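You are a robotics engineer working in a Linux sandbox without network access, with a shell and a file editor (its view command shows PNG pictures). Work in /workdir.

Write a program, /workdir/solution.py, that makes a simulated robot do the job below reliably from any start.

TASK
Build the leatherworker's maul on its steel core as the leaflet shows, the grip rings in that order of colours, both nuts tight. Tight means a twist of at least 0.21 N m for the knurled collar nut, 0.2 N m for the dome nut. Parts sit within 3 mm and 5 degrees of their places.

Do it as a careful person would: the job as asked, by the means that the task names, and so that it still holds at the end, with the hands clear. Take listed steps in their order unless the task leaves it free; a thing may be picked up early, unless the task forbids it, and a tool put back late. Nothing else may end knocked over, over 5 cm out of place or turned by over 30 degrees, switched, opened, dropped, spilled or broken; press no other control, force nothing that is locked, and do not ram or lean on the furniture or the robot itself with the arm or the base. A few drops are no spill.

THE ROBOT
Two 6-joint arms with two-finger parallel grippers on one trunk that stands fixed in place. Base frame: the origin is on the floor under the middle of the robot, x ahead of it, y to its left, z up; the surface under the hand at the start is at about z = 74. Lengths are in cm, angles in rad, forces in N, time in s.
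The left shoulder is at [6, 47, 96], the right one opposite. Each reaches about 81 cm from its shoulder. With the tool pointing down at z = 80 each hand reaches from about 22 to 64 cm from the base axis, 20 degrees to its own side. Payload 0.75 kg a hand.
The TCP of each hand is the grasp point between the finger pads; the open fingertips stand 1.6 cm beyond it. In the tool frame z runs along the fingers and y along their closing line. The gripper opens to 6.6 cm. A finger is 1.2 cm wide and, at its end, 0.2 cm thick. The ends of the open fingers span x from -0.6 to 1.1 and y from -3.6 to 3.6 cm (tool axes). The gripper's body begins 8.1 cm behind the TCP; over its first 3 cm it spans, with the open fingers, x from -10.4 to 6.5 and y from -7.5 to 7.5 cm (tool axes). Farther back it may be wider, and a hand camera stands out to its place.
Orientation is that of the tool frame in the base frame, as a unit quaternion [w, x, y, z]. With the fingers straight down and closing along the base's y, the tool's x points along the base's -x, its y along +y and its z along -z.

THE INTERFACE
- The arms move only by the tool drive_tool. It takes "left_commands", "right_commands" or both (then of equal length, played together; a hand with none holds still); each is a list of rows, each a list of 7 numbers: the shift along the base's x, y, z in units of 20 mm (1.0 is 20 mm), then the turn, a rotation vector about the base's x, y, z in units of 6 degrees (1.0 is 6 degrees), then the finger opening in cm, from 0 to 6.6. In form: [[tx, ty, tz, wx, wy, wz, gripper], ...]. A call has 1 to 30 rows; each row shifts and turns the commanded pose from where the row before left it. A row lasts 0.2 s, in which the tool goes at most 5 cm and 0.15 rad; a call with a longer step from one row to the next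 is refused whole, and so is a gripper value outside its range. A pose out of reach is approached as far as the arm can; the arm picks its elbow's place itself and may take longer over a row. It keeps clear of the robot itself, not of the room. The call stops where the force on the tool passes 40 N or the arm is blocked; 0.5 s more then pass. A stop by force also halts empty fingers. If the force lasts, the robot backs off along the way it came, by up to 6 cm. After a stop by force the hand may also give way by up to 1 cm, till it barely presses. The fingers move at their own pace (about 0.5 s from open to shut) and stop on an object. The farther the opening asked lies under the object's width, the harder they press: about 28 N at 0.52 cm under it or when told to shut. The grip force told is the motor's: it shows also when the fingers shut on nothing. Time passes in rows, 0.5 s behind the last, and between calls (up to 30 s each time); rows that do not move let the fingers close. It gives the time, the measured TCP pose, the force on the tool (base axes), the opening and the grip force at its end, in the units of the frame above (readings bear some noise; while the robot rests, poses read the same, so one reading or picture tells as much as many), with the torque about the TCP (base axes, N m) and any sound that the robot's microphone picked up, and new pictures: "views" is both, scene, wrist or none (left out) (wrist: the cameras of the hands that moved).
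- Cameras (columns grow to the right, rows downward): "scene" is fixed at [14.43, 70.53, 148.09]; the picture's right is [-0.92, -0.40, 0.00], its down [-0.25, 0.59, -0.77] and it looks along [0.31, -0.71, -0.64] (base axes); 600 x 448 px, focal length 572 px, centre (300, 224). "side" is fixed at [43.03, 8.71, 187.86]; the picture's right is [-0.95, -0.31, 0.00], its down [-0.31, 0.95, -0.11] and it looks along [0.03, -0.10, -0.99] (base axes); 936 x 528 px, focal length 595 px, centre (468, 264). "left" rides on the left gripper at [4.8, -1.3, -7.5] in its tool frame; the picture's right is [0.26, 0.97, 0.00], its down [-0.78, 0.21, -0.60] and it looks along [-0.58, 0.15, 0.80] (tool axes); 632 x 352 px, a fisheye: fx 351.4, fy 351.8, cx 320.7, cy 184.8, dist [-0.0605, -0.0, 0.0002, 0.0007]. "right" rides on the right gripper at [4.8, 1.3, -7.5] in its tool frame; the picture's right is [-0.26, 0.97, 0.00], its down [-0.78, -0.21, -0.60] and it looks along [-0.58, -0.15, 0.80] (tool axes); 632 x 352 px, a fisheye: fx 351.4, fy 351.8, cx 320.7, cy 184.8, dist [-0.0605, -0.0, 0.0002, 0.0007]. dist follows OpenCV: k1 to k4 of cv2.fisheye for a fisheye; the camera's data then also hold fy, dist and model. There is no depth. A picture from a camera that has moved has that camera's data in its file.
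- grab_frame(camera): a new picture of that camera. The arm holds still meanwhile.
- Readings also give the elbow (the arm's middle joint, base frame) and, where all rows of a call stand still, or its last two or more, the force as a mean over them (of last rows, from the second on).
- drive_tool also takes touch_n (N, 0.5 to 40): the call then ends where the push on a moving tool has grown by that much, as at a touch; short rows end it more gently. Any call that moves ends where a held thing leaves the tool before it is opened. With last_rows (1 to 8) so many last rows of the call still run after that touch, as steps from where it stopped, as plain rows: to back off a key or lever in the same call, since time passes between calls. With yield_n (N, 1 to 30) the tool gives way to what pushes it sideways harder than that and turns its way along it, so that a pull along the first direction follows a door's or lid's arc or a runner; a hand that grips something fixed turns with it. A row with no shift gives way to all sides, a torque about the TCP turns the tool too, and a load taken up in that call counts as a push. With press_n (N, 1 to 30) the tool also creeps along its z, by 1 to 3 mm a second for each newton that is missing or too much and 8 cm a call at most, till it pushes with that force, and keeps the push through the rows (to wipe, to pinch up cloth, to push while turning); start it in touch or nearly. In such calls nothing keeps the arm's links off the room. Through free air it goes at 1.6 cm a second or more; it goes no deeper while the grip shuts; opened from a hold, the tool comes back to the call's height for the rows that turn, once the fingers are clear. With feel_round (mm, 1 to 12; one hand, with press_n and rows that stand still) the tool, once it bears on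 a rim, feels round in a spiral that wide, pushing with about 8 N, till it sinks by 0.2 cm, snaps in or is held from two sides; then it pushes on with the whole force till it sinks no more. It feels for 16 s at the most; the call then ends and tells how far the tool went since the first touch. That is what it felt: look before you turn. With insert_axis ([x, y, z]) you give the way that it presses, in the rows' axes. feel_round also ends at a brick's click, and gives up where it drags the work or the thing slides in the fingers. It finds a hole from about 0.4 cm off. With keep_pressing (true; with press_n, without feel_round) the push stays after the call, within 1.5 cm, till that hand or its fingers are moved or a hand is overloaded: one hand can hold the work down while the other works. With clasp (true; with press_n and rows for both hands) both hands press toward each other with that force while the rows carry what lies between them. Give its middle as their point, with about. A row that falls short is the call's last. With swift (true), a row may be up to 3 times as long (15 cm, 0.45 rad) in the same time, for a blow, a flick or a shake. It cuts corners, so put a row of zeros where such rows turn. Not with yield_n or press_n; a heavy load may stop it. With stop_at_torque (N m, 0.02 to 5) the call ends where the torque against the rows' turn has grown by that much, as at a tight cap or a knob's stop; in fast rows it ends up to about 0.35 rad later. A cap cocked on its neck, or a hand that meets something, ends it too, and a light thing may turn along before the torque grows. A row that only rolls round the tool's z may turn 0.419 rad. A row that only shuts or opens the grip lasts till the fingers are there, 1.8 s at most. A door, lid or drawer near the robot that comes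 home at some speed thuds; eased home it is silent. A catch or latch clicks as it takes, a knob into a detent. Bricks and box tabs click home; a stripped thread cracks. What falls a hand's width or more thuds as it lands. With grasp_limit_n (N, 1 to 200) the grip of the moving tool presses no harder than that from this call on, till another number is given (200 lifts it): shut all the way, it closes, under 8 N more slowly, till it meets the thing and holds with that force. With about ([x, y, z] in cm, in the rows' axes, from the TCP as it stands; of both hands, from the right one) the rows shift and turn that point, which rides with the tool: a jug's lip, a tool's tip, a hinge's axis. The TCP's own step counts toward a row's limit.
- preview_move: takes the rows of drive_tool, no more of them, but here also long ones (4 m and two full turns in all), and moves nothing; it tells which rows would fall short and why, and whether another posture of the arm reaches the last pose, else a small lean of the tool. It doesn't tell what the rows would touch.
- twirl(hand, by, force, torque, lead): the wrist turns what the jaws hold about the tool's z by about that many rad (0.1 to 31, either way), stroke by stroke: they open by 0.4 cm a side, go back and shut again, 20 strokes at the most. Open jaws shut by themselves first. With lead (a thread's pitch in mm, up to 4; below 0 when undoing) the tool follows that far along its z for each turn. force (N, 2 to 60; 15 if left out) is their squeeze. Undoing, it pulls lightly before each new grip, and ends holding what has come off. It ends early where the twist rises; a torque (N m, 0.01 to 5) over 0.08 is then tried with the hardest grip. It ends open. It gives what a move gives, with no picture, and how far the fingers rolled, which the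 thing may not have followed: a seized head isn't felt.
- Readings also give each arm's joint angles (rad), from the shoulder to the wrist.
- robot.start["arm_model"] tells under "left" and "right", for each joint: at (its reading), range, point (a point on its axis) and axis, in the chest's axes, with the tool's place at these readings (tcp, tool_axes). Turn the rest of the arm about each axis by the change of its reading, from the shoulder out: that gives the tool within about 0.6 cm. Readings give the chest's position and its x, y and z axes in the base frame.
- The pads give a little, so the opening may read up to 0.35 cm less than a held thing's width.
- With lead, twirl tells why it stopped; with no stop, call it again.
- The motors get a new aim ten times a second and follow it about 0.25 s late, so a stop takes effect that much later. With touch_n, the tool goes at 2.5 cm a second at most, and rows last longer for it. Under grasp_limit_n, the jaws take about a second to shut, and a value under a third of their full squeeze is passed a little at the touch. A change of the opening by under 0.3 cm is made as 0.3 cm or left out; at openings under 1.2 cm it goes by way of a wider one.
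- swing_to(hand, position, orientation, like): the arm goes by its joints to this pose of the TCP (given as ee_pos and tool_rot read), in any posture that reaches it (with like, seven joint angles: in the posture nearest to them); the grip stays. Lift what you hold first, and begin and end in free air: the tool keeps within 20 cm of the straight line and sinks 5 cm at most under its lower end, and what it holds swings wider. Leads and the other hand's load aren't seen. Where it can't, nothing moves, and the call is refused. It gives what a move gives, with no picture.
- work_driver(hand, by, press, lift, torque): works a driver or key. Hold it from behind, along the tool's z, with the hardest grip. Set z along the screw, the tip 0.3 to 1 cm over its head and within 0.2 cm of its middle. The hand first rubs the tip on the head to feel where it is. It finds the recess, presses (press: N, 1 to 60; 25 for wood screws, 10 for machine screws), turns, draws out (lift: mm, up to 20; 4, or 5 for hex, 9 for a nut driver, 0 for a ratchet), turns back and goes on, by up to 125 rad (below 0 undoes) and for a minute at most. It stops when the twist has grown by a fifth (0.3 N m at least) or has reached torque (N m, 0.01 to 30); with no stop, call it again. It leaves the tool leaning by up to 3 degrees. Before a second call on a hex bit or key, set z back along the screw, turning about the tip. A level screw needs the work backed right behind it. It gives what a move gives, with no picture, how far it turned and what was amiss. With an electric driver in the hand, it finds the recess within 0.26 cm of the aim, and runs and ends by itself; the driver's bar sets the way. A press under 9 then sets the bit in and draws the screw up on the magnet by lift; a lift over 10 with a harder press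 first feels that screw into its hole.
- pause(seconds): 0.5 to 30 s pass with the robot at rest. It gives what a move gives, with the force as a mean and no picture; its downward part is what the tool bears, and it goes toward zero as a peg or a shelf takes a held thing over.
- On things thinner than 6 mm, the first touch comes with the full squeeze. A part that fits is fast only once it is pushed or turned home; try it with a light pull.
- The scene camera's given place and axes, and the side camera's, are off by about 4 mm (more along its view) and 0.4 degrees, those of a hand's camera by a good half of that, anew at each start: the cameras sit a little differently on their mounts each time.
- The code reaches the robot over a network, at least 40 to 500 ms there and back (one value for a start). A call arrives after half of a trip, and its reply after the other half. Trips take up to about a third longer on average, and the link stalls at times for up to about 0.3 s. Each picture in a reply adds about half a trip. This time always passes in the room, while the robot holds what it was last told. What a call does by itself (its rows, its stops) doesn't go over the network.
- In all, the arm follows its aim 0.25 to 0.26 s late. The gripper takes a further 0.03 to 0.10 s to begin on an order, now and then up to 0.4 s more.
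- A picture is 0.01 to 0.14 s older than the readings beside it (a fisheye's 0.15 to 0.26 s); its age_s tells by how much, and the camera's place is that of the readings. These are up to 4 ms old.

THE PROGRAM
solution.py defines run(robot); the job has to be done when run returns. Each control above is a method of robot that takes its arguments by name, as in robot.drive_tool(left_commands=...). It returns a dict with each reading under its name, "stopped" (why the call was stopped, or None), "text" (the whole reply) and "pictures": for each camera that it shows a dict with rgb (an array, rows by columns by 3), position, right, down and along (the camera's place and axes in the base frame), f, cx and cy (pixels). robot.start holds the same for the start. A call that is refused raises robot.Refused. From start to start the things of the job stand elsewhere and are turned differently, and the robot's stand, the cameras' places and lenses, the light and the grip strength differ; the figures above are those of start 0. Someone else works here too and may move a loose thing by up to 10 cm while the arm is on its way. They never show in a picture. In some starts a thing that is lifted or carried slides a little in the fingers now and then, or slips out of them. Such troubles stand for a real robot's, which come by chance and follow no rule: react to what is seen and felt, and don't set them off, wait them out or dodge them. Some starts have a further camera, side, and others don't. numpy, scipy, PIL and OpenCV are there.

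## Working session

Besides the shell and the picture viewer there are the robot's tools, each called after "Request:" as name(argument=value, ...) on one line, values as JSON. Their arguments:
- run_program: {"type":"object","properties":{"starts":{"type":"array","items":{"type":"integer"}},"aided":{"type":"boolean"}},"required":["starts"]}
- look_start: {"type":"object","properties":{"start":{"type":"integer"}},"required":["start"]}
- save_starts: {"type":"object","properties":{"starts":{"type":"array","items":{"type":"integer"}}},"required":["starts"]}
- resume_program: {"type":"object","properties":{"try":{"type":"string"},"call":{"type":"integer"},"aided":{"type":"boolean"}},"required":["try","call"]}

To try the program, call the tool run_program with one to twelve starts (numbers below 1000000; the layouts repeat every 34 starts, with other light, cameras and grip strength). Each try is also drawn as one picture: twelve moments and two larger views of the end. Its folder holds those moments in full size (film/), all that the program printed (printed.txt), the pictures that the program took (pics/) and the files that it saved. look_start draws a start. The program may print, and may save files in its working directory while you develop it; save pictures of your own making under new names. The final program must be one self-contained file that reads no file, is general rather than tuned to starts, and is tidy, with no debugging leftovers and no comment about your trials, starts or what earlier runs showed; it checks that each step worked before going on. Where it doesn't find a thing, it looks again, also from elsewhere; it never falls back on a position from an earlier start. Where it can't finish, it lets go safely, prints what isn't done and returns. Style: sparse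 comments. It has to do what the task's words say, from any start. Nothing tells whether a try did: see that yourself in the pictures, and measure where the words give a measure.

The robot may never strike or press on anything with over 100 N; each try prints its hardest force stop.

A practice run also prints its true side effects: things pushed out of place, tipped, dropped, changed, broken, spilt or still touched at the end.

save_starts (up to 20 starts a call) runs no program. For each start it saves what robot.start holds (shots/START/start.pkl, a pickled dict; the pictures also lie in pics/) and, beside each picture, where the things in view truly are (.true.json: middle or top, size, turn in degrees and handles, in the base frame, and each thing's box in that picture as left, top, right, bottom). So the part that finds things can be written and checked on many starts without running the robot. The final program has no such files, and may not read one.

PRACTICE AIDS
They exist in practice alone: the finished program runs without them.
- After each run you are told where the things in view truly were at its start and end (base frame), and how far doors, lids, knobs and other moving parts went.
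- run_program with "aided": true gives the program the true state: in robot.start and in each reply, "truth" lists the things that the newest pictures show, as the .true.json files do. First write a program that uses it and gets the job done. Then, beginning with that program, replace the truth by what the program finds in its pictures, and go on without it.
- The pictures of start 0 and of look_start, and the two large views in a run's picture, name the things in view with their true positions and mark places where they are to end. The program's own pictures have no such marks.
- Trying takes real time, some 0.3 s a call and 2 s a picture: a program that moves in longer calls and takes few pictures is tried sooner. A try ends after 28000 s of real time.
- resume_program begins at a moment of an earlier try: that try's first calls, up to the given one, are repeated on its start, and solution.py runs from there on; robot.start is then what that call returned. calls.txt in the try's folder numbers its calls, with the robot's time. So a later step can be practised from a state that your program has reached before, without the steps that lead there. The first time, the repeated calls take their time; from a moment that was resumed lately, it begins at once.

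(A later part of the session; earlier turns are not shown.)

```bash
cd /workdir; cat src/plan.py; cat src/kin.py
```

```text
def first(entry):
    return entry[0]


def solid(points):
    points = np.array(points, float)
    return points, np.unique(ConvexHull(points).equations.round(6), axis=0)


def box(*spans):
    return solid([(x, y, z) for x in spans[0] for y in spans[1] for z in spans[2]])


TIP, EASY = (-0.3, 1.0), 3.3
FINGER = solid([(x, y, z) for z, xs, thick in ((1.6, TIP, 0.25), (-4.5, (-2.9, 2.9), 2.3), (-7.5, (-2.9, 2.9), 2.3))
                for x in xs for y in (0, thick)])
BODY = [box((-2.7, 2.3), (-7.5, 7.5), (-9.8, -7.4)), box((-3.8, 2), (-2.2, 2.2), (-13.4, -9)),
        box((-3.5, 3), (-3, 3), (-23, -13.4)), box((-10.6, -3.7), (-2.5, 2.5), (-13.6, -9.4)),
        box((2, 6.4), (-2.4, 2.4), (-9.4, -6.7))]


def shell(kind, centre, axis):
    """Points on a part's surface."""
    u, v = across(axis)
    circle = np.outer(np.cos(ANGLES[::3]), u) + np.outer(np.sin(ANGLES[::3]), v)
    heights = np.linspace(-kind.half, kind.half, 2 + int(kind.half))
    rings = [kind.radius * circle + h * axis for h in heights] + [0.5 * kind.radius * circle[::2] + kind.half * axis]
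    return centre + np.vstack(rings)


class Room:
    """What the hand has to stay clear of."""

    def __init__(self, world, without=None):
        self.world = world
        core = world.core
        rod = core.points(np.outer(np.arange(0.5, CORE_TOP, 0.5), UP))
        socket = core.x[:3] + np.c_[3.8 * np.cos(ANGLES[::2]), 3.8 * np.sin(ANGLES[::2]), np.full(24, 0.7)]
        rim = world.board.points(board_rim(1.0)[0])
        parts = [shell(p.kind, p.centre, p.axis) for p in world.parts + world.stack if p is not without]
        self.points = np.vstack([rod, socket, rim, *parts])
        self.radii = np.r_[np.where(rod[:, 2] < BOARD + SHANK_TOP, SHANK, ROD), np.zeros(len(self.points) - len(rod))]

    def gap(self, arm, q, width, held=None, floor=0.0):
        """The least distance of the hand, the forearm and a held part; floor is added to that from the table."""
        p, R = arm.forward(q)
        near = np.linalg.norm(self.points - p, axis=1) < 28
        local, radii = (self.points[near] - p) @ R, self.radii[near]
        jaw = np.c_[local[:, 0], abs(local[:, 1]) - width / 2, local[:, 2]]
        pieces = BODY + ([held] if held else [])
        gaps = [(local @ planes[:, :3].T + planes[:, 3]).max(1) for _, planes in pieces]
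        gaps.append((jaw @ FINGER[1][:, :3].T + FINGER[1][:, 3]).max(1))
        gap = (np.min(gaps, 0) - radii).min(initial=9)
        wrist = p - HAND * R[:, 2]
        back = -(rz(q[0]) @ ry(q[1] + q[2]))[:, 2]
        d = self.points[:45] - wrist
        gap = min(gap, np.linalg.norm(d - np.outer(np.clip(d @ back, 0, FOREARM), back), axis=1).min() - 4)
        tips = FINGER[0] + [0, width / 2, 0]
        P = p + np.vstack([tips, tips * [1, -1, 1]] + [corners for corners, _ in pieces]) @ R.T
        return min(gap, (P[:, 2] - self.world.surface(P)).min() + floor, self.world.within(P).min())

    def passable(self, arm, path, width, held, margin):
        for a, b in zip(path, path[1:]):
            count = int(max(abs(b - a)[:3].max() * 50, abs(b - a)[3:].max() * 16)) + 2
            if any(self.gap(arm, q, width, held) < margin for q in np.linspace(a, b, count)):
                return False
        return True

    def link(self, arm, start, goal, width, held):
        """Joint positions that lead to the goal: straight, else over raised or drawn-back places; or None."""
        def aside(q, height, back):
            p, R = arm.forward(q)
            p = np.r_[p[:2] - back * unit(p[:2] - arm.shoulder[:2]), max(p[2] + 1, height)]
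            return arm.solve(p, R, q)
        least = min(self.gap(arm, q, width, held) for q in (start, goal))
        ways = [[]]
        for back, height in product((0, 6, 14), (85, 92, 102, 106)):
            up, down = aside(start, height, back), aside(goal, height, back)
            ways += [[up], [down], [up, down], [aside(start, 85, 0), up, down, aside(goal, 85, 0)]]
        ways = [[start, *way, goal] for way in ways if all(q is not None for q in way)]
        ways.sort(key=lambda way: abs(np.diff(way, axis=0) * [2, 2, 2, 1, 1, 1]).max(1).sum() + 0.05 * len(way))
        for margin, way in product((2.0, 1.0, 0.4), ways):
            if self.passable(arm, way, width, held, min(margin, least - 0.1 / margin)):
                return way[1:]
        return None

    def escape(self, arm, q, width, held):
        """Small steps from a narrow place up into the open."""
        steps = np.array(list(product((-1, 0, 1), repeat=4))) @ np.diag([0.01, 0.015, 0.025, 0, 0.03, 0])[[0, 1, 2, 4]]
        path = [q]
        while len(path) < 40 and self.gap(arm, path[-1], width, held) < 2:
            near = [q for q in path[-1] + steps if (q > LOW).all() and (q < HIGH).all() and q[2] > 0.45]
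            path.append(max(near + path[-1:], key=lambda q: self.gap(arm, q, width, held) + 0.2 * arm.forward(q)[0][2]))
        return path

    def route(self, arm, goal, width, held=None):
        out, into = [arm.q], [goal]
        for _ in range(2):
            way = self.link(arm, out[-1], into[-1], width, held)
            if way:
                return out[1:] + way + into[-2::-1]
            out, into = (self.escape(arm, q, width, held) for q in (arm.q, goal))
        raise Mishap(f"the {arm.name} arm finds no free way")


def strain(q):
    """How awkward a posture is: near the wrist's dead point, a joint's end or full stretch."""
    if q is None:
        return np.inf
    slack = np.minimum(q - LOW, HIGH - q).min()
    return 6 * max(0, 0.3 - abs(q[4])) + 6 * max(0, 0.2 - slack) + 3 * max(0, 0.75 - q[2]) + 0.05 * q[3] ** 2


def align(a, b):
    """The least turn that takes direction a to b."""
    c = np.cross(a, b)
    return rot(unit(c) * np.arctan2(np.linalg.norm(c), a @ b))


def frames(axis, step=10):
    """Frames round an axis, as columns: heading, closing line, axis. The first has a level closing line."""
    level = unit(np.cross(axis, [1.0, 0, 0] if abs(axis[2]) > 0.99 else -UP))
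    return [np.c_[np.cross(level, axis), level, axis] @ rz(a) for a in np.radians(np.arange(0, 360, step))]


class Grip:
    """A part between the fingers: its middle and axis in the tool's frame.

    The tool leans by tilt against the part's axis, and the fingers' leading corner lies by the axis, near the
    part's far face. Past a quarter turn they come from below, and end where a dome begins. With aside (1 or -1)
    the part lies by one finger of the wide open hand, which draws it to the middle as it shuts.
    """

    def __init__(self, kind, tilt, depth=0.0, aside=0):
        self.kind, self.tilt, self.R = kind, tilt, tool(0, tilt)
        corners = np.array([[x, 0, 1.6] for x in TIP]) @ self.R.T
        share = np.clip(0.5 + np.tan(tilt), 0, 1)
        bite = {HEAD: 3.6, DOME: 0.16}.get(kind, 0.22)
        rise = bite - kind.half - corners[:, 2].min() if np.cos(tilt) > 0 else 0.1 - corners[:, 2].max()
        self.axis, self.width, self.score = self.R[2], OPEN if aside else min(2 * kind.radius + 1.2, OPEN), 0.45
        off = aside * (OPEN / 2 - kind.radius - 0.45)
        self.centre = -np.array([depth - corners[:, 0] @ [1 - share, share], off, rise]) @ self.R

    def solid(self):
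        return solid(shell(self.kind, self.centre, self.axis)[::2])

    def on(self, centre, frame):
        """The tool's pose with the part at this middle, in this frame."""
        R = frame @ self.R
        R = align(R @ self.axis, frame[:, 2]) @ R
        return centre - R @ self.centre, R


class Planner:
    """Chooses grips, places and postures."""

    def __init__(self, world, arms):
        self.world, self.arms = world, arms
        self.builder = min(arms, key=lambda arm: np.linalg.norm(arm.shoulder - world.core.x[:3]))
        self.bearing = np.arctan2(*(world.core.x[:2] - self.builder.shoulder[:2])[::-1])

    def on_core(self, grip, foot, yaw):
        """The tool's pose with the part's foot so high up the core."""
        core = self.world.core
        return grip.on(core.points((foot + grip.kind.half) * UP), rot(core.x[3:]) @ rz(self.bearing + yaw))

    def yaw_of(self, arm):
        along = arm.pose()[1][:, 2]
        return wrap(np.arctan2(along[1], along[0]) - self.bearing)

    def stances(self, arm, P, distances):
        """Joints from which the hand's camera sees a place between the open fingers: cost, joints, camera's place."""
        room, found = Room(self.world), []
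        bearing = np.arctan2(*(P[:2] - arm.shoulder[:2])[::-1])
        sight, eye = unit([-0.42, 0.1 * arm.side, 0.9]), np.array([4.8, -1.3 * arm.side, -7.5])
        tall = room.points[room.points[:, 2] > P[2] + 1]
        for distance in distances:
            for tilt in np.radians([-25, -10, 5, 20, 35]):
                for off in np.radians([0, -25, 25, -55, 55]):
                    R = tool(bearing + off, tilt)
                    camera = P - R @ sight * distance
                    q = arm.solve(camera - R @ eye, R)
                    if strain(q) < 1.5 and room.gap(arm, q, OPEN) > 1.5:
                        hidden = np.linalg.norm(np.linspace(camera, P, 25)[:-5, None] - tall, axis=2).min(initial=9)
                        found.append((strain(q) + distance / 10 + max(0, 2.5 - hidden), q, camera))
        return found

    def reach(self, arm, room, grip, centre, turns):
        """The cheapest of these frames in which the hand can come down on a part, as cost and frame."""
        ways = []
        for frame in turns:
            p, R = grip.on(centre, frame)
            q = arm.solve(p, R) if R[2, 2] < -0.3 else None
            over = None if q is None else arm.solve(p + 3.5 * UP, R, q)
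            if over is not None:
                cost = strain(q) + strain(over) + 4 * abs(R[2, 1]) + 0.15 * abs(q[3]) + 0.1 * q[5] ** 2
                ways.append((cost, frame, q, over))
        best = (np.inf, None)
        for cost, frame, q, over in sorted(ways, key=first):
            if cost < best[0]:
                gap = min(room.gap(arm, k, grip.width, floor=0.75) for k in (q, over))
                if gap > 0:
                    best = min(best, (cost + 2 * max(0, 0.95 - gap) + 15 * max(0, 0.45 - gap), frame), key=first)
        return best

    def heading(self, grip, room, seat):
        """The cheapest heading with which a part held so goes from over the tip down to its seat, and the cost."""
        arm, best = self.builder, (np.inf, None)
        for yaw in np.radians([0, -10, 10, -20, 20, -30, 30, -40, 40, -50, 50, -60, 60]):
            cost, q = 0.3 * yaw ** 2, None
            for foot in np.linspace(CORE_TOP + 1.5, seat, 6):
                before, q = q, arm.solve(*self.on_core(grip, foot, yaw), q)
                cost += strain(q) / 2
                if q is None or cost > best[0]:
                    break
                cost += 0 if before is None else 0.3 * abs(q - before).max()
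            else:
                gap = room.gap(arm, q, grip.width, floor=1)
                if gap > 0.05:
                    best = min(best, (cost + 3 * max(0, 0.6 - gap), yaw), key=first)
        return best

    def axes(self, part):
        """The directions that may count as a part's up."""
        return [part.axis] if part.kind is DOME else [part.axis, -part.axis]

    def takes(self, part, seat, without=None):
        """The cheapest way for the builder to take a part straight to the core: cost, grip, frame."""
        room, best = Room(self.world, without or part), (np.inf, None, None)
        if part.kind is DOME and part.axis[2] < 0.97:
            return best
        for tilt in np.radians([60, 65] if part.kind is HEAD else [30, 35, 40, 45, 50, 60, 70, 80]):
            grip = Grip(part.kind, tilt)
            cost, frame = self.reach(self.builder, room, grip, part.centre, [f for a in self.axes(part) for f in frames(a)])
            if cost < best[0]:
                best = min(best, (cost + self.heading(grip, room, seat)[0] + tilt, grip, frame), key=first)
        return best

    def lifts(self, part, without=None, fine=False):
        """Ways for either arm to take a part in order to stand it up; a part on its head goes on its side first."""
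        room, ways = Room(self.world, without or part), []
        turns = [f for a in self.axes(part) for f in frames(a, 3 if fine else 10)]
        if max(a[2] for a in self.axes(part)) < -0.4:
            tilts = [130, 135, 140, -130, -135, -140]
        elif abs(part.axis[2]) < 0.4:
            tilts = [40, 45, 50, -40, -45]
        else:
            tilts = np.arange(-47.5, 56, 2.5) if fine else [0, 15, 30, 40, 50, -20, -40]
        for arm, tilt in product(self.arms, np.radians(tilts)):
            for depth, aside in product((0, 0.6, 1.2), (-1, 0, 1)) if fine else [(0, 0)]:
                grip = Grip(part.kind, tilt, depth * np.sign(np.sin(2 * tilt)), aside)
                cost, frame = self.reach(arm, room, grip, part.centre, turns)
                if frame is not None:
                    cost += 0.3 * (arm is not self.builder) + 0.5 * abs(tilt - 0.3) + 0.5 * abs(aside) + depth
                    ways.append((cost, arm, grip, frame))
        return sorted(ways, key=first)

    def spots(self, kind, room, near):
        """Free, flat places before the builder, best first."""
        core = self.world.core.x[:3]
        P = grid(27, 56, core[1] - 32, core[1] + 24, 0, 2.0).reshape(-1, 3)
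        P[:, 2] = self.world.surface(P)
        others = room.points[room.points[:, 2] > BOARD + 0.05]
        free = np.linalg.norm(P[:, None, :2] - others[:, :2], axis=2).min(1) - kind.radius
        cost = 0.5 * np.maximum(0, 6 - free) + 0.03 * np.linalg.norm(P - near, axis=1)
        cost += 0.1 * np.maximum(0, abs(np.linalg.norm((P - self.builder.shoulder)[:, :2], axis=1) - 50) - 8)
        cost += 0.2 * np.maximum(0, 14 - np.linalg.norm(P - core, axis=1))
        good = (free > 2) & (abs(self.world.off_board(P)) > kind.radius + 2)
        return P[good][np.argsort(cost[good])]

    def puts(self, arm, grip, seat, without=None):
        """Where to set down a part held so, that it can go on to its seat, if one is given: the part there, the frame."""
        room, kind, upright = Room(self.world, without), grip.kind, np.cos(grip.tilt) > 0
        turns = frames(UP) if upright else [f @ ry(a) for f in frames(UP) for a in (np.pi / 2, -np.pi / 2)]
        tried = []
        for P in self.spots(kind, room, without.centre if without else arm.pose()[0]):
            if len(tried) < 30 and all(np.linalg.norm(P - other) > 3 for other in tried):
                tried.append(P)
                centre = P + UP * (kind.half if upright else kind.radius)
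                cost, frame = self.reach(arm, room, grip, centre, turns)
                if cost < (3 if seat else np.inf):
                    part = Fit(kind, centre, frame[:, 2])
                    if not seat or (self.takes(part, seat, without)[0] < EASY if upright else self.lifts(part, without)):
                        return part, frame
        return None

    def step(self, part, seat, direct=True):
        """The next move with a part: cost, arm, grip, frame, and whether it goes straight to the core."""
        cost, grip, frame = self.takes(part, seat) if direct else (np.inf, None, None)
        best = cost, grip and self.builder, grip, frame, True
        for fine, limit in ((False, EASY), (True, 2 * EASY)):
            for cost, arm, grip, frame in self.lifts(part, fine=fine)[:8] if best[0] > limit else ():
                if cost + EASY - 0.5 < best[0] and self.puts(arm, grip, seat, part):
                    best = cost + EASY, arm, grip, frame, False
                    break
        return best

    def arc(self, grip, foot, yaws, near=None, pitch=0.0):
        """Joint positions that carry the fingers round a nut on the core, as far as the arm can follow."""
        path = []
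        for yaw in yaws:
            near = self.builder.solve(*self.on_core(grip, foot + pitch * (yaw - yaws[0]) / (2 * np.pi), yaw), near)
            if near is None:
                break
            path.append(near)
        return path

    def sweep(self, kind, foot, seat):
        """The grip and the headings, clockwise, that give a nut's longest clear stroke, and the first posture."""
        arm, room, best = self.builder, Room(self.world), (0, None, [], None)
        for tilt in np.radians(np.arange(25, 81, 5)):
            grip, halves = Grip(kind, tilt, 0.43 * np.sin(tilt)), []
            for way in (1, -1):
                yaws, half = way * np.radians(np.arange(0, 76, 7.5)), []
                for yaw, high, low in zip(yaws, self.arc(grip, foot, yaws), self.arc(grip, seat, yaws)):
                    jump = abs(low - half[-1][1]).max() if half else 0
                    if max(strain(high), strain(low)) > 0.5 or jump > 0.42 or room.gap(arm, low, grip.width) < 0.02:
                        break
                    half.append((yaw, low))
                halves.append(half)
            stroke = halves[0][::-1] + halves[1][1:]
            if len(stroke) >= 5:
                best = max(best, (len(stroke) + tilt, grip, np.array([yaw for yaw, _ in stroke]), stroke[0][1]), key=first)
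        if not best[1]:
            raise Trouble(f"there is no room to turn the {kind.name}")
        return best[1:]
from itertools import product, takewhile

import cv2
import numpy as np
from scipy.spatial import ConvexHull
from scipy.spatial.transform import Rotation

UP = np.array([0.0, 0.0, 1.0])
OPEN = 6.6


def unit(v):
    v = np.asarray(v, float)
    return v / max(np.linalg.norm(v), 1e-12)


def rot(v):
    return cv2.Rodrigues(np.asarray(v, float))[0]


def rotvec(R):
    return Rotation.from_matrix(R).as_rotvec()


def rz(a):
    c, s = np.cos(a), np.sin(a)
    return np.array([[c, -s, 0], [s, c, 0], [0, 0, 1.0]])


def ry(a):
    c, s = np.cos(a), np.sin(a)
    return np.array([[c, 0, s], [0, 1.0, 0], [-s, 0, c]])


def tool(yaw, tilt):
    """Tool axes with a level closing line, the fingers leaning by tilt toward the heading yaw."""
    return rz(yaw) @ ry(np.pi - tilt)


def wrap(a):
    return (a + np.pi) % (2 * np.pi) - np.pi


UPPER, ELBOW_OFFSET, FOREARM, HAND = 30.0, 6.0, 30.0, 20.0
LOW = np.array([-3.05, -1.81, 0.035, -3.05, -1.83, -3.05])
HIGH = np.array([3.05, 1.22, 3.10, 3.05, 2.19, 3.05])


def fk(shoulder, q):
    """TCP and tool axes; q is in the right arm's sense of turning."""
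    A = rz(q[0]) @ ry(q[1])
    B = A @ ry(q[2])
    R = B @ rz(q[3]) @ ry(q[4]) @ rz(q[5])
    return shoulder + A @ [ELBOW_OFFSET, 0, UPPER] + B[:, 2] * FOREARM + R[:, 2] * HAND, R


def ik(shoulder, p, R, near=None):
    w = p - R[:, 2] * HAND - shoulder
    r, d, a = np.hypot(w[0], w[1]), np.linalg.norm(w), np.hypot(UPPER, ELBOW_OFFSET)
    c = (d * d - a * a - FOREARM ** 2) / (2 * a * FOREARM)
    if abs(c) >= 1:
        return None
    bend, crook = np.arccos(c), np.arctan2(ELBOW_OFFSET, UPPER)
    q0 = np.arctan2(w[1], w[0])
    q1 = np.arctan2(r, w[2]) - np.arctan2(FOREARM * np.sin(bend), a + FOREARM * c) - crook
    q2 = bend + crook
    M = (rz(q0) @ ry(q1 + q2)).T @ R
    q4 = np.arccos(np.clip(M[2, 2], -1, 1))
    q3, q5 = np.arctan2(M[1, 2], M[0, 2]), np.arctan2(M[2, 1], -M[2, 0])
    both = [np.array([q0, q1, q2, q3, q4, q5]),
            np.array([q0, q1, q2, wrap(q3 + np.pi), -q4, wrap(q5 + np.pi)])]
    return min(both, key=lambda q: abs(q[3] - (0 if near is None else near[3])))


class Cam:
    def __init__(self, pic, R=None, c=None):
        self.pic = pic
        self.R = np.c_[pic["right"], pic["down"], pic["along"]] if R is None else R
        if R is None:
            u, _, vt = np.linalg.svd(self.R)
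            self.R = u @ vt
        self.c = np.array(pic["position"], float) if c is None else c
        self.k = pic["dist"] if pic.get("model") == "fisheye" else None
        self.f = np.array([pic["f"], pic.get("fy", pic["f"])])
        self.o = np.array([pic["cx"], pic["cy"]])

    def bent(self, t):
        t2 = t * t
        return t * (1 + t2 * (self.k[0] + t2 * (self.k[1] + t2 * (self.k[2] + t2 * self.k[3]))))

    def project(self, P):
        q = (np.asarray(P, float) - self.c) @ self.R
        if self.k is None:
            return self.o + self.f * q[..., :2] / np.maximum(q[..., 2:], 1e-3)
        r = np.maximum(np.hypot(q[..., 0], q[..., 1]), 1e-9)
        return self.o + self.f * q[..., :2] * (self.bent(np.arctan2(r, q[..., 2])) / r)[..., None]

    def ray(self, uv):
        m = (np.asarray(uv, float) - self.o) / self.f
        r = np.maximum(np.linalg.norm(m, axis=-1, keepdims=True), 1e-9)
        if self.k is None:
            t = np.arctan(r)
        else:
            t = r.copy()
            for _ in range(6):
                t += r - self.bent(t)
        return np.concatenate([m / r * np.sin(t), np.cos(t)], axis=-1) @ self.R.T

    def on_level(self, uv, z):
        d = self.ray(uv)
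        return self.c + d * ((z - self.c[2]) / d[..., 2:])
```

```bash
cd /workdir; cat src/world.py
```

```text
BOARD_HALF = np.array([14.0, 38.0])
ROD, SHANK, FLANGE_TOP, SHANK_TOP, CORE_TOP = 0.4, 0.6, 1.0, 9.5, 21.6


def grid(x0, x1, y0, y1, z, step):
    x, y = np.meshgrid(np.arange(x0, x1, step), np.arange(y0, y1, step), indexing="ij")
    return np.dstack([x, y, np.full_like(x, z, float)])


def board_rim(step):
    """Points along the board's upper edge, anticlockwise, and the edge's direction there."""
    corners = np.c_[BOARD_HALF * [(1, 1), (-1, 1), (-1, -1), (1, -1), (1, 1)], np.zeros(5)]
    sides = [np.linspace(a, b, int(np.linalg.norm(b - a) / step) + 2)[1:-1] for a, b in zip(corners, corners[1:])]
    return np.vstack(sides), np.vstack([[unit(side[1] - side[0])] * len(side) for side in sides])


class World:
    """What the pictures tell: board, core and parts, fitted together with the errors of arms and cameras."""

    def __init__(self):
        self.views, self.parts, self.stack, self.seat = [], [], [], FLANGE_TOP
        self.board = self.core = self.leaflet = None

    def adjust(self, views=None, rounds=3):
        """Bundle adjustment over the survey. With views of its own, the mounts' errors stay as they are."""
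        slack = 1 if views is None else 0
        views = [v for v in views or self.views if v.sightings]
        if not views:
            return
        blocks = list(dict.fromkeys(b for v in views for b in (v.mount.calib, v.wobble, *v.sightings)))
        ends = np.cumsum([len(b.x) for b in blocks])
        slots = {b: np.arange(e - len(b.x), e) for b, e in zip(blocks, ends)}
        tie = np.concatenate([b.spread for b in blocks]) ** -2.0
        moves = []
        for v in views:
            R0, c0 = v.place(v.mount.calib.x)
            steps = [v.place(v.mount.calib.x + 1e-4 * e) for e in np.eye(len(v.mount.calib.x))]
            moves.append(slack * np.array([np.r_[c - c0, (R @ R0.T)[[2, 0, 1], [1, 2, 0]]] for R, c in steps]).T / 1e-4)
        for _ in range(rounds):
            H, g = np.diag(tie), tie * np.concatenate([b.guess - b.x for b in blocks])
            for v, move in zip(views, moves):
                for mark, (local, uv, n, sigma) in v.sightings.items():
                    P = mark.points(local)
                    miss, G = ((uv - v.cam.project(P)) * n).sum(1), slopes(v.cam, P, n)
                    own = -np.c_[G, np.cross(P - v.cam.c, G)]
                    J = np.c_[own @ move, own, G, np.cross(P - mark.x[:3], G)]
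                    w = sigma ** -2.0 / (1 + (miss / sigma / 2.5) ** 2)
                    k = np.r_[slots[v.mount.calib], slots[v.wobble], slots[mark]]
                    H[np.ix_(k, k)] += (J.T * w) @ J
                    g[k] += (J.T * w) @ miss
            step = np.linalg.solve(H, g)
            for b in blocks:
                if slack or all(b is not v.mount.calib for v in views):
                    b.x = b.x + step[slots[b]]
            for v in self.views if slack else views:
                v.update()

    def find_board(self):
        P = grid(10, 100, -80, 70, BOARD, 1.0)
        total, count = 0, 0.5
        for v in self.views:
            uv = v.cam.project(P)
            shown = v.shows(uv)
            total, count = total + (v.like("pale", uv) - v.like("mat", uv)) * shown, count + shown
        found = []
        for yaw in np.radians(np.arange(-45, 45, 3)):
            over = (abs(grid(-45, 46, -45, 46, 0, 1.0) @ rz(yaw))[..., :2] - BOARD_HALF).max(2)
            match = cv2.filter2D(total / count, -1, (over < 0) * 1.5 - (over < 4), borderType=cv2.BORDER_CONSTANT)
            found.append((match.max(), yaw, P.reshape(-1, 3)[match.argmax()]))
        score, yaw, middle = max(found, key=lambda f: f[0])
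        if score < 0.8 * BOARD_HALF.prod():
            raise Trouble("the board isn't found")
        self.board = Block([*middle, 0, 0, yaw], [5, 5, 0.005, 1e-4, 1e-4, 0.1])

    def off_board(self, P):
        """How far points lie beyond the board's edge; below zero on it."""
        return (abs((np.asarray(P) - self.board.x[:3]) @ rz(self.board.x[5]))[..., :2] - BOARD_HALF).max(-1)

    def swivel(self, arm):
        """A first guess of the wrist's errors: the offsets that lay the board best into its pictures."""
        rng = np.random.default_rng(0)
        clouds = []
        for v in [v for v in self.views if v.mount is arm]:
            uv = rng.uniform(0, 1, (1500, 2)) * v.size
            P = v.cam.on_level(uv, BOARD)
            keep = v.shows(uv) & (abs(self.off_board(P)) < 6) & (v.cam.ray(uv)[:, 2] < -0.3)
            clouds.append((v, v.cam.ray(uv[keep]) @ v.cam.R, (v.like("pale", uv) - v.like("mat", uv))[keep]))

        def match(x):
            total = 0
            for v, rays, pale in clouds:
                R, c = v.place(x)
                d = rays @ R.T
                total -= pale @ np.clip(self.off_board(c + d * (BOARD - c[2]) / d[:, 2:]), -1, 1)
            return total
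        for step in (0.04, 0.04, 0.02, 0.01):
            trials = [arm.calib.x + np.r_[0, 0, 0, step * (np.array(k) - 1), np.zeros(9)] for k in np.ndindex(3, 3, 3)]
            arm.calib.x = max(trials, key=match)
        for v in self.views:
            v.update()

    def sight_board(self, view, span, sigma=1.0):
        local, along = board_rim(1.5)
        along = along @ rz(self.board.x[5]).T
        P = self.board.points(local)
        uv, n = normals(view.cam, P, (along, np.cross(along, UP)))
        t = np.arange(-span - 1, span + 1.1, 0.5)
        line, m = uv[:, None] + t[:, None] * n[:, None], n[:, None]
        gate = view.like("pale", line - 2.5 * m) * view.like("pale", line - 5 * m) * (1 - view.like("pale", line + 2.5 * m))
        e = view.edge(line, m)
        off, at, real = crest(t, gate * np.minimum(e, 0.08), e)
        uv = uv + off[:, None] * n
        keep = real & (gate[at] > 0.5) & (e[at] > 0.02) & view.shows(uv) & view.inside(uv, 6)
        keep &= (view.cam.c[2] - BOARD > 0.25 * np.linalg.norm(P - view.cam.c, axis=1))
        view.sightings[self.board] = local[keep], uv[keep], n[keep], sigma * 1.5

    def calibrate(self, arms):
        self.find_board()
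        for arm in arms:
            self.swivel(arm)
        for span in (24, 14, 7, 3):
            for v in self.views:
                self.sight_board(v, span if v.mount in arms else span / 2 + 1, span / 6 + 0.3)
            self.adjust()

    def build_up(self, kinds):
        """Take these parts to be in their places on the core."""
        self.stack, self.seat = [], FLANGE_TOP
        for kind in kinds:
            self.stack.append(Fit(kind, self.core.points((self.seat + kind.half) * UP), rot(self.core.x[3:])[:, 2]))
            self.seat += 2 * kind.half

    def surface(self, P):
        return np.where(self.off_board(P) < 0, BOARD, MAT)

    def within(self, P):
        """How far points keep from the leaflet, the shelf over it, the walls and the robot's own stand."""
        x, y, z = np.transpose(P)
        leaflet = (self.leaflet + 0.45 * (z - MAT) - x) * 0.91
        shelf = np.maximum(self.leaflet - 4 - x, 110 - z)
        return np.min([leaflet, shelf, 58 - abs(y - self.board.x[1]) + 30 * (y > 0), np.maximum(x - 19, z - 86)], 0)

    def find_leaflet(self):
        """The leaflet's foot is the nearest long pale edge on the mat behind the board."""
        P = grid(self.board.x[0] + BOARD_HALF[0] + 2.5, 95, self.board.x[1] - 50, self.board.x[1] + 35, MAT, 0.25)
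        pale = self.overlay(self.views, P, lambda v, uv: v.like("pale", uv)) > 0.6
        rows = np.flatnonzero(pale.sum(1) > 40)
        if not len(rows):
            raise Trouble("the leaflet isn't found")
        self.leaflet = P[rows[0], 0, 0]

    def overlay(self, views, P, measure):
        """A measure laid from the pictures onto these points and averaged, near and steep views counting most."""
        total, count = 0, 1e-4
        for v in views:
            uv, d = v.cam.project(P), v.cam.c - P
            weight = v.shows(uv) * np.clip(d[..., 2] / (d * d).sum(-1) - 0.005, 0.001, 0.03)
            total, count = total + weight * measure(v, uv), count + weight
        return (total / count).astype(np.float32)

    def find_core(self):
        P = grid(20, 85, -65, 55, BOARD + 0.7, 0.25)
        wood = self.overlay(self.views, P, lambda v, uv: v.like("beige", uv)) * (self.off_board(P) < 0)
        r = np.linalg.norm(grid(-5, 5.1, -5, 5.1, 0, 0.25), axis=2)
        rim, rest = abs(r - 3.25) < 0.35, (r < 2.3) | (abs(r - 4.6) < 0.3)
        match = cv2.filter2D(wood, -1, rim / rim.sum() - rest / rest.sum())
        if match.max() < 0.2:
            raise Trouble("the core isn't found")
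        x, y, _ = P.reshape(-1, 3)[match.argmax()]
        self.core = Block([x, y, BOARD, 0, 0, 0], [1, 1, 0.02, 0.03, 0.03, 1e-4])
        for span in (0.6, 0.3, 0.15):
            for v in self.views:
                self.sight_core(v, span)
            self.adjust()

    def sight_core(self, view, span, low=1.5, high=CORE_TOP - 0.3):
        """The two edges of the bare core between these heights, within span cm of where it is thought to be."""
        cam = view.cam
        heights = np.arange(low, high, 0.25 if high - low > 8 else 0.1)
        heights = heights[abs(heights - SHANK_TOP + 0.5) > 1]
        axis = rot(self.core.x[3:])[:, 2]
        side = unit(np.cross(axis, self.core.x[:3] - cam.c))
        radii = np.where(heights < SHANK_TOP, SHANK, ROD)
        local = np.outer(heights, UP) + np.array([-1, 1])[:, None, None] * np.outer(radii, side @ rot(self.core.x[3:]))
        P = self.core.points(local)
        uv, n = normals(cam, P, (axis, side))
        keep = view.shows(uv).all(0) & (abs(cam.ray(uv) @ axis) < 0.93).all(0)
        view.sightings.pop(self.core, None)
        if keep.sum() < 6:
            return 0
        local, uv, n, P = local[:, keep], uv[:, keep], n[:, keep], P[:, keep]
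        scale = cam.f[0] / np.linalg.norm(P[0] - cam.c, axis=1)
        ends = np.arange(-span, span, 0.7 / scale.max())
        share = np.linspace(0, 1, keep.sum())
        lines = (ends[:, None, None] * share + ends[:, None] * (1 - share)).reshape(-1, len(share)) * scale
        e = view.edge(uv + lines[:, None, :, None] * n, n)
        uv = uv + lines[np.sqrt((e / (e + 0.04)).prod(1)).sum(1).argmax()][:, None] * n
        t = np.arange(-2, 2.1, 0.5)
        e = view.edge(uv[:, :, None] + t[:, None] * n[:, :, None], n[:, :, None]).reshape(-1, len(t))
        off, at, real = crest(t, e * np.exp(-t * t / 2), e)
        off = off.reshape(2, -1)
        good = (real & (e[at] > 0.02)).reshape(2, -1).all(0) & (abs(off[0] - off[1]) < 1.6)
        if good.sum() >= 4:
            uv = uv + off[..., None] * n
            view.sightings[self.core] = *(a[:, good].reshape(2 * good.sum(), -1) for a in (local, uv, n)), 1.8
        return good.mean()

    def views_of(self, P, views, count=6):
        def worth(v):
            d = v.cam.c - P
            about = v.cam.project(P + np.array([[0, 0, 0], [2, 0, 0], [-2, 0, 0], [0, 2, 0], [0, -2, 0]]))
            shown = v.shows(about)
            return shown.mean() ** 2 * (shown.sum() > 2) * v.cam.f[0] / (d @ d) * d[2] ** 0.5 * (d @ d) ** 0.25
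        ranked = sorted(((worth(v), k) for k, v in enumerate(views)), reverse=True)
        return [views[k] for w, k in ranked[:count] if w > 0]

    def candidates(self, views):
        """Places that stand out in a part's colour, by colour."""
        P = grid(22, 80, -62, 50, 0, 0.4)
        off = self.off_board(P)
        P[..., 2] = self.surface(P)

        def pale(v, uv):
            light, like = sample(v.light, uv), v.like("pale", uv)
            plain = ((like > 0.6) & (off < -0.4) & v.shows(uv)).astype(np.float32) + 1e-4
            for _ in range(2):
                usual = cv2.blur(light * plain, (35, 35)) / cv2.blur(plain, (35, 35))
                plain = plain / (1 + ((light - usual) / 0.08) ** 2)
            odd = np.clip(abs(light - usual) / 0.12 - 0.25, 0, 1)
            return like * np.where(off > 0.4, 1, odd * (off < -0.4))
        found = {}
        for colour in sorted({k.colour for k in KINDS.values()}):
            if colour == "pale":
                hull, size = self.overlay(views, P, pale), 3.5
            else:
                hull, size = self.overlay(views, P + 0.7 * UP, lambda v, uv: v.like(colour, uv)), 2.2
            hull[np.linalg.norm(P[..., :2] - self.core.x[:2], axis=2) < 4.3] = 0
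            peak = cv2.GaussianBlur(hull, (0, 0), size) - 0.8 * cv2.GaussianBlur(hull, (0, 0), 3 * size)
            tops = (peak > 0.1) & (peak >= cv2.dilate(peak, np.ones((9, 9))))
            found[colour] = P[tops][np.argsort(-peak[tops])[:16]]
        return found

    def rests(self, kind, P, unusual):
        """Middles and axes that a part at rest about here may have, with how sure its height and axis then are."""
        off, x, y = self.off_board(P), *P[:2]
        levels = [z for z, there in ((BOARD, off < 1.2), (MAT, off > kind.radius - 1.8)) if there]
        if unusual:
            turns = np.arange(0, 2 * np.pi if kind is DOME else np.pi, np.pi / 8)
            poses = [(z + kind.radius, rz(a)[0], 30, 0.05) for z in levels for a in turns]
        else:
            poses = [(z + kind.half, way, 100, 0.001) for z in levels for way in ((UP, -UP) if kind is DOME else (UP,))]
        if -1.2 < off < kind.radius + 1.5 and unusual == (kind is DOME):
            out = unit([self.off_board(P + d) - off for d in np.eye(3) * 0.01])
            poses += [(MAT + kind.radius * np.sin(a) + kind.half * np.cos(a), UP * np.cos(a) + out * np.sin(a), 3, 0.05)
                      for a in (0.3, 0.5, 0.75)]
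        return [(np.array([x, y, z]), axis, np.diag([0.3, 0.3, sure]), spread) for z, axis, sure, spread in poses]

    def examine(self, kind, P, views, unusual):
        reach = {HEAD: 3.3, PLATE: 1.5}.get(kind, 0.75)
        shifts = grid(-reach, reach + 0.01, -reach, reach + 0.01, 0, 0.15).reshape(-1, 3)
        tried = []
        for centre, axis, *ties in self.rests(kind, P, unusual):
            score = 0
            for v in views[:4]:
                Q, n, role = outline(v.cam, kind, centre, axis, 24)
                uv = v.cam.project(Q) + (v.cam.project(centre + shifts) - v.cam.project(centre))[:, None]
                score = score + evidence(v, kind, uv, n, role)[0].mean(1)
            tried.append((score.max(), centre + shifts[score.argmax()], axis, *ties))
        tried.sort(key=lambda t: -t[0])
        return [fit_part(views, kind, *t[1:], (4, 3, 2, 1.5)) for t in tried[:3] if t[0] > 0.7 * tried[0][0]]

    def identify(self, P, views, kinds):
        """Fits of these kinds about a place; a part counts as lying on its side only if that fits clearly better."""
        near = self.views_of(P, views)
        fits = [f for kind in kinds if near for f in self.examine(kind, P, near, False)]
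        best = max([f.score for f in fits], default=1)
        if best < 0.5:
            fits += [f for kind in kinds for f in self.examine(kind, P, near, True) if f.score > 1.15 * best]
        return fits

    def detect(self, views, kinds):
        """The best fit among these kinds at each place that stands out."""
        fits = [f for colour, places in self.candidates(views).items() for P in places
                for f in self.identify(P, views, [k for k in kinds if k.colour == colour])]
        best = []
        for f in sorted(fits, key=lambda f: -f.score):
            if f.score > 0.1 and all(np.linalg.norm(f.centre - g.centre) > 0.7 * (f.kind.radius + g.kind.radius) for g in best):
                best.append(f)
        return best

    def take_stock(self, views, wanted):
        """The loose parts: of each kind as many of the best fits as are still to be put on."""
        self.parts = []
        for fit in self.detect(views, list(dict.fromkeys(wanted))):
            if fit.score > 0.33 and sum(part.kind is fit.kind for part in self.parts) < wanted.count(fit.kind):
                self.parts.append(fit)
            log("  stock", fit in self.parts, fit.kind.name, fit.centre, fit.axis, fit.score)

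    def refind(self, part, view):
        """A part that stands flat, from one close picture."""
        start = view.cam.on_level(view.cam.project(slide(view, part.kind, part.centre, part.axis, 15)), part.centre[2])
        return fit_part([view], part.kind, start, part.axis, np.diag([0.3, 0.3, 100]), 0.002, anchor=part.centre)
```

```bash
cd /workdir; cat src/vis.py
```

```text
def drum(radius, height, bevel):
    h = height / 2
    return [(radius - bevel, -h), (radius, bevel - h), (radius, h - bevel), (radius - bevel, h)]


class Kind:
    """A round part: its rims (radius, height over its middle), its bore and its colour."""

    def __init__(self, name, rims, bore, colour, pitch=None):
        self.name, self.rims, self.bore, self.colour, self.pitch = name, np.array(rims), bore, colour, pitch
        self.radius, self.half = self.rims[:, 0].max(), self.rims[-1, 1]


DOME_RIMS = [(1.2, -1.05), (1.31, -0.94), (1.31, 0), (1.17, 0.45), (0.84, 0.8), (0.33, 1.0), (0.05, 1.05)]
KINDS = {k.name: k for k in [
    Kind("head", drum(2.8, 6.6, 0.16), 0.66, "pale"),
    Kind("plate", drum(2.3, 0.8, 0.07), 0.65, "pale"),
    Kind("collar nut", drum(1.63, 1.4, 0.13), 0.61, "brass", 0.175),
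    Kind("black ring", drum(1.5, 1.1, 0.06), 0.46, "black"),
    Kind("brown ring", drum(1.6, 1.1, 0.06), 0.46, "brown"),
    Kind("beige ring", drum(1.7, 1.1, 0.06), 0.46, "beige"),
    Kind("red ring", drum(1.7, 1.1, 0.06), 0.46, "red"),
    Kind("pommel", drum(1.8, 0.9, 0.2), 0.45, "brass"),
    Kind("dome nut", DOME_RIMS, 0.46, "brass", 0.125)]}
HEAD, PLATE, COLLAR, DOME = (KINDS[name] for name in ("head", "plate", "collar nut", "dome nut"))
SILHOUETTE, BORE, FACE = range(3)

# log lightness, log red/green, log green/blue against the board's grey: middle and spread
COLOURS = {
    "pale": ([-0.15, 0.01, 0.03], [0.42, 0.06, 0.08]),
    "mat": ([-0.65, -0.17, 0.14], [0.35, 0.05, 0.07]),
    "black": ([-1.35, 0.04, 0.0], [0.33, 0.08, 0.09]),
    "brown": ([-1.0, 0.35, 0.27], [0.3, 0.08, 0.1]),
    "beige": ([-0.35, 0.27, 0.45], [0.27, 0.06, 0.09]),
    "red": ([-0.95, 0.78, 0.08], [0.35, 0.16, 0.1]),
    "brass": ([-0.8, 0.26, 0.92], [0.45, 0.07, 0.2])}
WHITE = np.array([172.0, 165.0, 152.0])
MAT, BOARD = 74.0, 75.2
ANGLES = np.linspace(0, 2 * np.pi, 48, endpoint=False)


def sample(image, uv):
    flat = uv.reshape(-1, 2).astype(np.float32)
    n = len(flat)
    flat = np.pad(flat, ((0, -n % 256), (0, 0))).reshape(-1, 256, 2)
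    out = cv2.remap(image, flat, None, cv2.INTER_LINEAR, borderMode=cv2.BORDER_REPLICATE)
    return out.reshape(-1, *image.shape[2:])[:n].reshape(uv.shape[:-1] + image.shape[2:])


def across(axis):
    u = unit(np.cross(axis, [1.0, 0, 0] if abs(axis[0]) < 0.8 else [0, 1.0, 0]))
    return u, np.cross(axis, u)


class Block:
    """Numbers that are fitted to the pictures, each tied to a guess by its spread."""

    def __init__(self, guess, spread):
        self.guess, self.spread = np.array(guess, float), np.array(spread, float)
        self.x = self.guess.copy()

    def points(self, local):
        return self.x[:3] + np.asarray(local, float) @ rot(self.x[3:]).T


class Stand:
    """The mount of a fixed camera."""

    def __init__(self):
        self.calib, self.q, self.white = Block(np.zeros(6), [0.5] * 3 + [0.008] * 3), None, WHITE

    def camera(self, told, q, calib):
        return rot(calib[3:]) @ told.R, told.c + calib[:3]


def board_grey(rgb, area, white):
    """The board's colour in this picture: the middle of what looks nearly white within the area."""
    pixels = np.log(rgb[area] + 1.0)
    for _ in range(3):
        d = pixels - np.log(white)
        light, red, blue = d.mean(1), d[:, 0] - d[:, 1], d[:, 1] - d[:, 2]
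        pale = (light / 0.55 + red / 0.18 > -1) & (light > -0.7) & (abs(red) < 0.14) & (abs(blue) < 0.16)
        if pale.sum() > 100:
            white = np.exp(np.median(pixels[pale], 0))
    return white


class View:
    """A picture with its colour classes and edges. Its mount, an arm or a Stand, tells where the camera truly was."""

    def __init__(self, pic, mount):
        self.rgb, self.mount, self.q = pic["rgb"], mount, mount.q
        self.told = Cam({key: value for key, value in pic.items() if key != "rgb"})
        self.wobble = Block(np.zeros(6), [0.02] * 3 + [0.001] * 3)
        self.sightings, self.size = {}, np.array(self.rgb.shape[1::-1])
        self.update()
        uv = np.stack(np.meshgrid(np.arange(0, self.size[0], 4), np.arange(0, self.size[1], 4)), -1)
        P = self.cam.on_level(uv, BOARD)
        area = (self.cam.ray(uv)[..., 2] < -0.15) & (abs(P[..., 0] - 48) < 20) & (abs(P[..., 1] + 8) < 45)
        mount.white = board_grey(self.rgb[::4, ::4], area, mount.white)
        image = cv2.GaussianBlur(self.rgb.astype(np.float32), (0, 0), 0.7) / np.float32(mount.white)
        log = np.log(image + 0.01)
        self.light = log.mean(2)
        tone = np.dstack([self.light, log[..., 0] - log[..., 1], log[..., 1] - log[..., 2]])
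        cost = {c: (((tone - np.float32(m)) / np.float32(s)) ** 2).sum(2) for c, (m, s) in COLOURS.items()}
        dim = tone - np.float32([-1.6, 0.25, 0.75])
        cost["brass"] = np.minimum(cost["brass"], 2 + ((dim / np.float32([0.4, 0.1, 0.25])) ** 2).sum(2))
        cost["black"] = np.where((self.light < -1.5) & (tone[..., 2] < 0.4), np.minimum(cost["black"], 3), cost["black"])
        odds = {c: 1 / (1 + v / 6) ** 4 for c, v in cost.items()}
        total = sum(odds.values()) + 0.002
        self.classes = {c: (255 * v / total).astype(np.uint8) for c, v in odds.items()}
        r, g, b = cv2.split(image)
        mix = np.dstack([(r + g + b) / 3, (r - g) * 1.3, g - b])
        gx = cv2.Sobel(mix, cv2.CV_32F, 1, 0, scale=0.125)
        gy = cv2.Sobel(mix, cv2.CV_32F, 0, 1, scale=0.125)
        level = (cv2.blur(mix[..., 0], (5, 5)) + 0.15) ** 2
        self.tensor = np.dstack([(gx * gx).sum(2) / level, (gx * gy).sum(2) / level, (gy * gy).sum(2) / level])
        gross = cv2.morphologyEx((self.light < -1.15).astype(np.uint8), cv2.MORPH_OPEN, np.ones((3, 3)))
        gross &= self.classes["black"] + self.classes["pale"] > 100
        _, label = cv2.connectedComponents(gross)
        border = np.unique(np.r_[label[0], label[-1], label[:, 0], label[:, -1]])
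        self.masked = cv2.dilate(np.isin(label, border[border > 0]).astype(np.uint8), np.ones((5, 5)))

    def place(self, calib):
        return self.mount.camera(self.told, self.q, calib)

    def update(self):
        R, c = self.place(self.mount.calib.x)
        self.cam = Cam(self.told.pic, rot(self.wobble.x[3:]) @ R, c + self.wobble.x[:3])

    def like(self, colour, uv):
        return sample(self.classes[colour], uv) / 255

    def inside(self, uv, margin=2):
        return ((uv >= margin) & (uv <= self.size - 1 - margin)).all(-1)

    def shows(self, uv):
        return self.inside(uv) & (sample(self.masked, uv) == 0)

    def edge(self, uv, n):
        """Strength of an edge with normal n, less what runs across it."""
        t = sample(self.tensor, uv)
        along = t[..., 0] * n[..., 0] ** 2 + 2 * t[..., 1] * n[..., 0] * n[..., 1] + t[..., 2] * n[..., 1] ** 2
        return np.sqrt(np.maximum(along - 3 * (t[..., 0] + t[..., 2] - along), 0))


def normals(cam, P, outward):
    """Picture normals of lines through P, given as (along, outward) directions."""
    uv = cam.project(P)
    along, out = (cam.project(P + 0.05 * np.asarray(d)) - uv for d in outward)
    n = along[..., ::-1] * [1, -1]
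    n /= np.maximum(np.linalg.norm(n, axis=-1, keepdims=True), 1e-9)
    return uv, n * np.where((n * out).sum(-1, keepdims=True) < 0, -1, 1)


def crest(t, rough, fine):
    """For each row the place of the crest of fine that lies by the best of rough, its index, and whether it is one."""
    rows = np.arange(len(rough))
    k = 1 + np.argmax(rough[:, 1:-1], 1)
    for _ in range(2):
        k = np.clip(k + np.sign(np.maximum(fine[rows, k + 1], fine[rows, k]) -
                                np.maximum(fine[rows, k - 1], fine[rows, k])).astype(int), 1, len(t) - 2)
    a, b, c = fine[rows, k - 1], fine[rows, k], fine[rows, k + 1]
    off = t[k] + np.clip(0.5 * (a - c) / np.minimum(a - 2 * b + c, -1e-6), -1, 1) * (t[1] - t[0])
    return off, (rows, k), b >= np.maximum(a, c)


def slopes(cam, P, n):
    """How far each point moves along its picture normal for a shift in the room."""
    return (((cam.project(P + 0.01 * np.eye(3)[:, None]) - cam.project(P)) * n).sum(-1) / 0.01).T


def outline(cam, kind, centre, axis, count=56):
    """Points on a part's edges, their normals in the picture, and the edge that each belongs to.

    The side of a metal part mirrors the table and may vanish against it, so the near rim of its face counts too.
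    """
    u, v = across(axis)
    circle = np.outer(np.cos(ANGLES), u) + np.outer(np.sin(ANGLES), v)
    P = (kind.rims[:, 0, None, None] * circle + kind.rims[:, 1, None, None] * axis).reshape(-1, 3) + centre
    sight = unit(centre - cam.c)
    d = P - cam.c
    flat = d @ np.array(across(sight)).T / np.maximum(d @ sight, 0.5)[:, None] * 1000
    hull = cv2.convexHull(flat.astype(np.float32), returnPoints=False)[:, 0]
    hull = np.r_[hull, hull[0]]
    s = np.r_[0, np.cumsum(np.linalg.norm(np.diff(flat[hull], axis=0), axis=1))]
    at = np.linspace(0, s[-1], count, endpoint=False)
    loops = [(np.stack([np.interp(at, s, P[hull, i]) for i in range(3)], 1), slice(None), SILHOUETTE)]
    way = -np.sign(sight @ axis)
    face = centre + way * kind.half * axis
    facing = way * axis @ unit(cam.c - face)
    if facing > 0.15 and (way < 0 or kind is not DOME):
        loops.append((face + kind.bore * circle[::3], slice(None), BORE))
        if kind is PLATE or kind.colour == "brass":
            loops.append((face + kind.rims[0, 0] * circle[::2], circle[::2] @ sight < -0.25, FACE))
    found = []
    for loop, keep, role in loops:
        uv = cam.project(loop)
        n = (np.roll(uv, -1, 0) - np.roll(uv, 1, 0))[:, ::-1] * [1, -1]
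        n *= np.sign(((uv - uv.mean(0)) * n).sum()) / np.maximum(np.linalg.norm(n, axis=1, keepdims=True), 1e-9)
        found.append((loop[keep], n[keep], np.full(len(loop), role)[keep]))
    return [np.concatenate(column) for column in zip(*found)]


def evidence(view, kind, uv, n, role):
    """How well each place looks like that stretch of the part's edges, from 0 to 1, and the edge's strength."""
    e = view.edge(uv, n)
    within, beyond = view.like(kind.colour, uv - 2 * n), view.like(kind.colour, uv + 2 * n)
    darker = sample(view.light, uv + 1.5 * n) - sample(view.light, uv - 1.5 * n)
    if kind is PLATE:
        within = within + 0.7 * view.like("black", uv - 2 * n) + 0.5 * view.like("mat", uv - 2 * n)
        beyond, darker = beyond + 0.7 * view.like("black", uv + 2 * n), abs(darker)
    gate = within if kind.colour == "pale" else np.sqrt(within) * (1 - 0.85 * beyond * (role == SILHOUETTE))
    gate = np.where(role == BORE, np.clip(darker * 8, 0, 1) * np.sqrt(beyond), gate)
    return gate * e / (e + 0.025) * view.inside(uv), e, gate


def slide(view, kind, centre, axis, reach):
    """The middle, shifted across the line of sight by up to reach pixels, at which the outline fits best."""
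    cam = view.cam
    P, n, role = outline(cam, kind, centre, axis, 40)
    steps = np.arange(-reach, reach + 0.1, 1.5)
    shifts = np.stack(np.meshgrid(steps, steps), -1).reshape(-1, 1, 2)
    score = evidence(view, kind, cam.project(P) + shifts, n, role)[0].mean(1)
    best = shifts[np.argmax(score * (1 - 0.15 * (shifts[:, 0] ** 2).sum(1) / reach ** 2)), 0]
    return cam.c + cam.ray(cam.project(centre) + best) * np.linalg.norm(centre - cam.c)


class Fit:
    def __init__(self, kind, centre, axis, scores=(), seen=()):
        self.kind, self.centre, self.axis, self.scores, self.seen = kind, centre, axis, scores, seen
        self.score, self.sure = np.dot(scores, seen) / max(np.sum(seen), 0.4), False


def trace(view, kind, centre, axis, span):
    """Look for a part's edges within span pixels of its outline."""
    P, n, role = outline(view.cam, kind, centre, axis)
    uv = view.cam.project(P)
    t = np.linspace(-span - 0.5, span + 0.5, int(4 * span) + 3)
    good, e, gate = evidence(view, kind, uv[:, None] + t[:, None] * n[:, None], n[:, None], role[:, None])
    off, at, real = crest(t, e * np.sqrt(gate) * np.exp(-0.5 * (t / span) ** 2), e)
    shown = view.inside(uv) & ((role != SILHOUETTE) | view.shows(uv + (4 if kind.colour == "black" else 1) * n))
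    return P, n, off, good[at] * real * shown, shown


def fit_part(views, kind, centre, axis, sure=None, axis_spread=0.1, reach=(5, 4, 3, 2, 2, 1.5), anchor=None):
    """Fit a part's middle and axis to the edges. sure is the 3 x 3 weight that ties the middle to the anchor."""
    anchor, first_axis = centre if anchor is None else anchor, axis
    tie = np.diag([0.3, 0.3, 0.3, 1 / axis_spread, 1 / axis_spread])
    if sure is not None:
        tie[:3, :3] = sure
    for span in reach:
        traced = [trace(view, kind, centre, axis, span) for view in views]
        P, _, off, weight, shown = (np.concatenate(column) for column in zip(*traced))
        G = np.vstack([slopes(view.cam, t[0], t[1]) for view, t in zip(views, traced)])
        uv = np.array(across(axis))
        A = np.c_[G, np.cross(P - centre, G) @ uv.T]
        pull = tie @ np.r_[anchor - centre, uv @ np.cross(axis, first_axis)]
        x = np.zeros(5)
        for scale in (span, span / 2, max(span / 3, 0.5)):
            w = np.sqrt(weight) / (1 + ((off - A @ x) / scale / 1.5) ** 2)
            x = np.linalg.lstsq(np.vstack([A * w[:, None], tie]), np.r_[off * w, pull], rcond=None)[0]
        centre, axis = centre + x[:3], rot(x[3:] @ uv) @ axis
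    cuts = np.cumsum([len(t[0]) for t in traced])[:-1]
    hits = np.split(weight * np.exp(-0.5 * ((off - A @ x) / 0.8) ** 2), cuts)
    shown = np.split(shown, cuts)
    return Fit(kind, centre, axis, [h.sum() / max(s.sum(), 1) for h, s in zip(hits, shown)], [s.mean() for s in shown])
```

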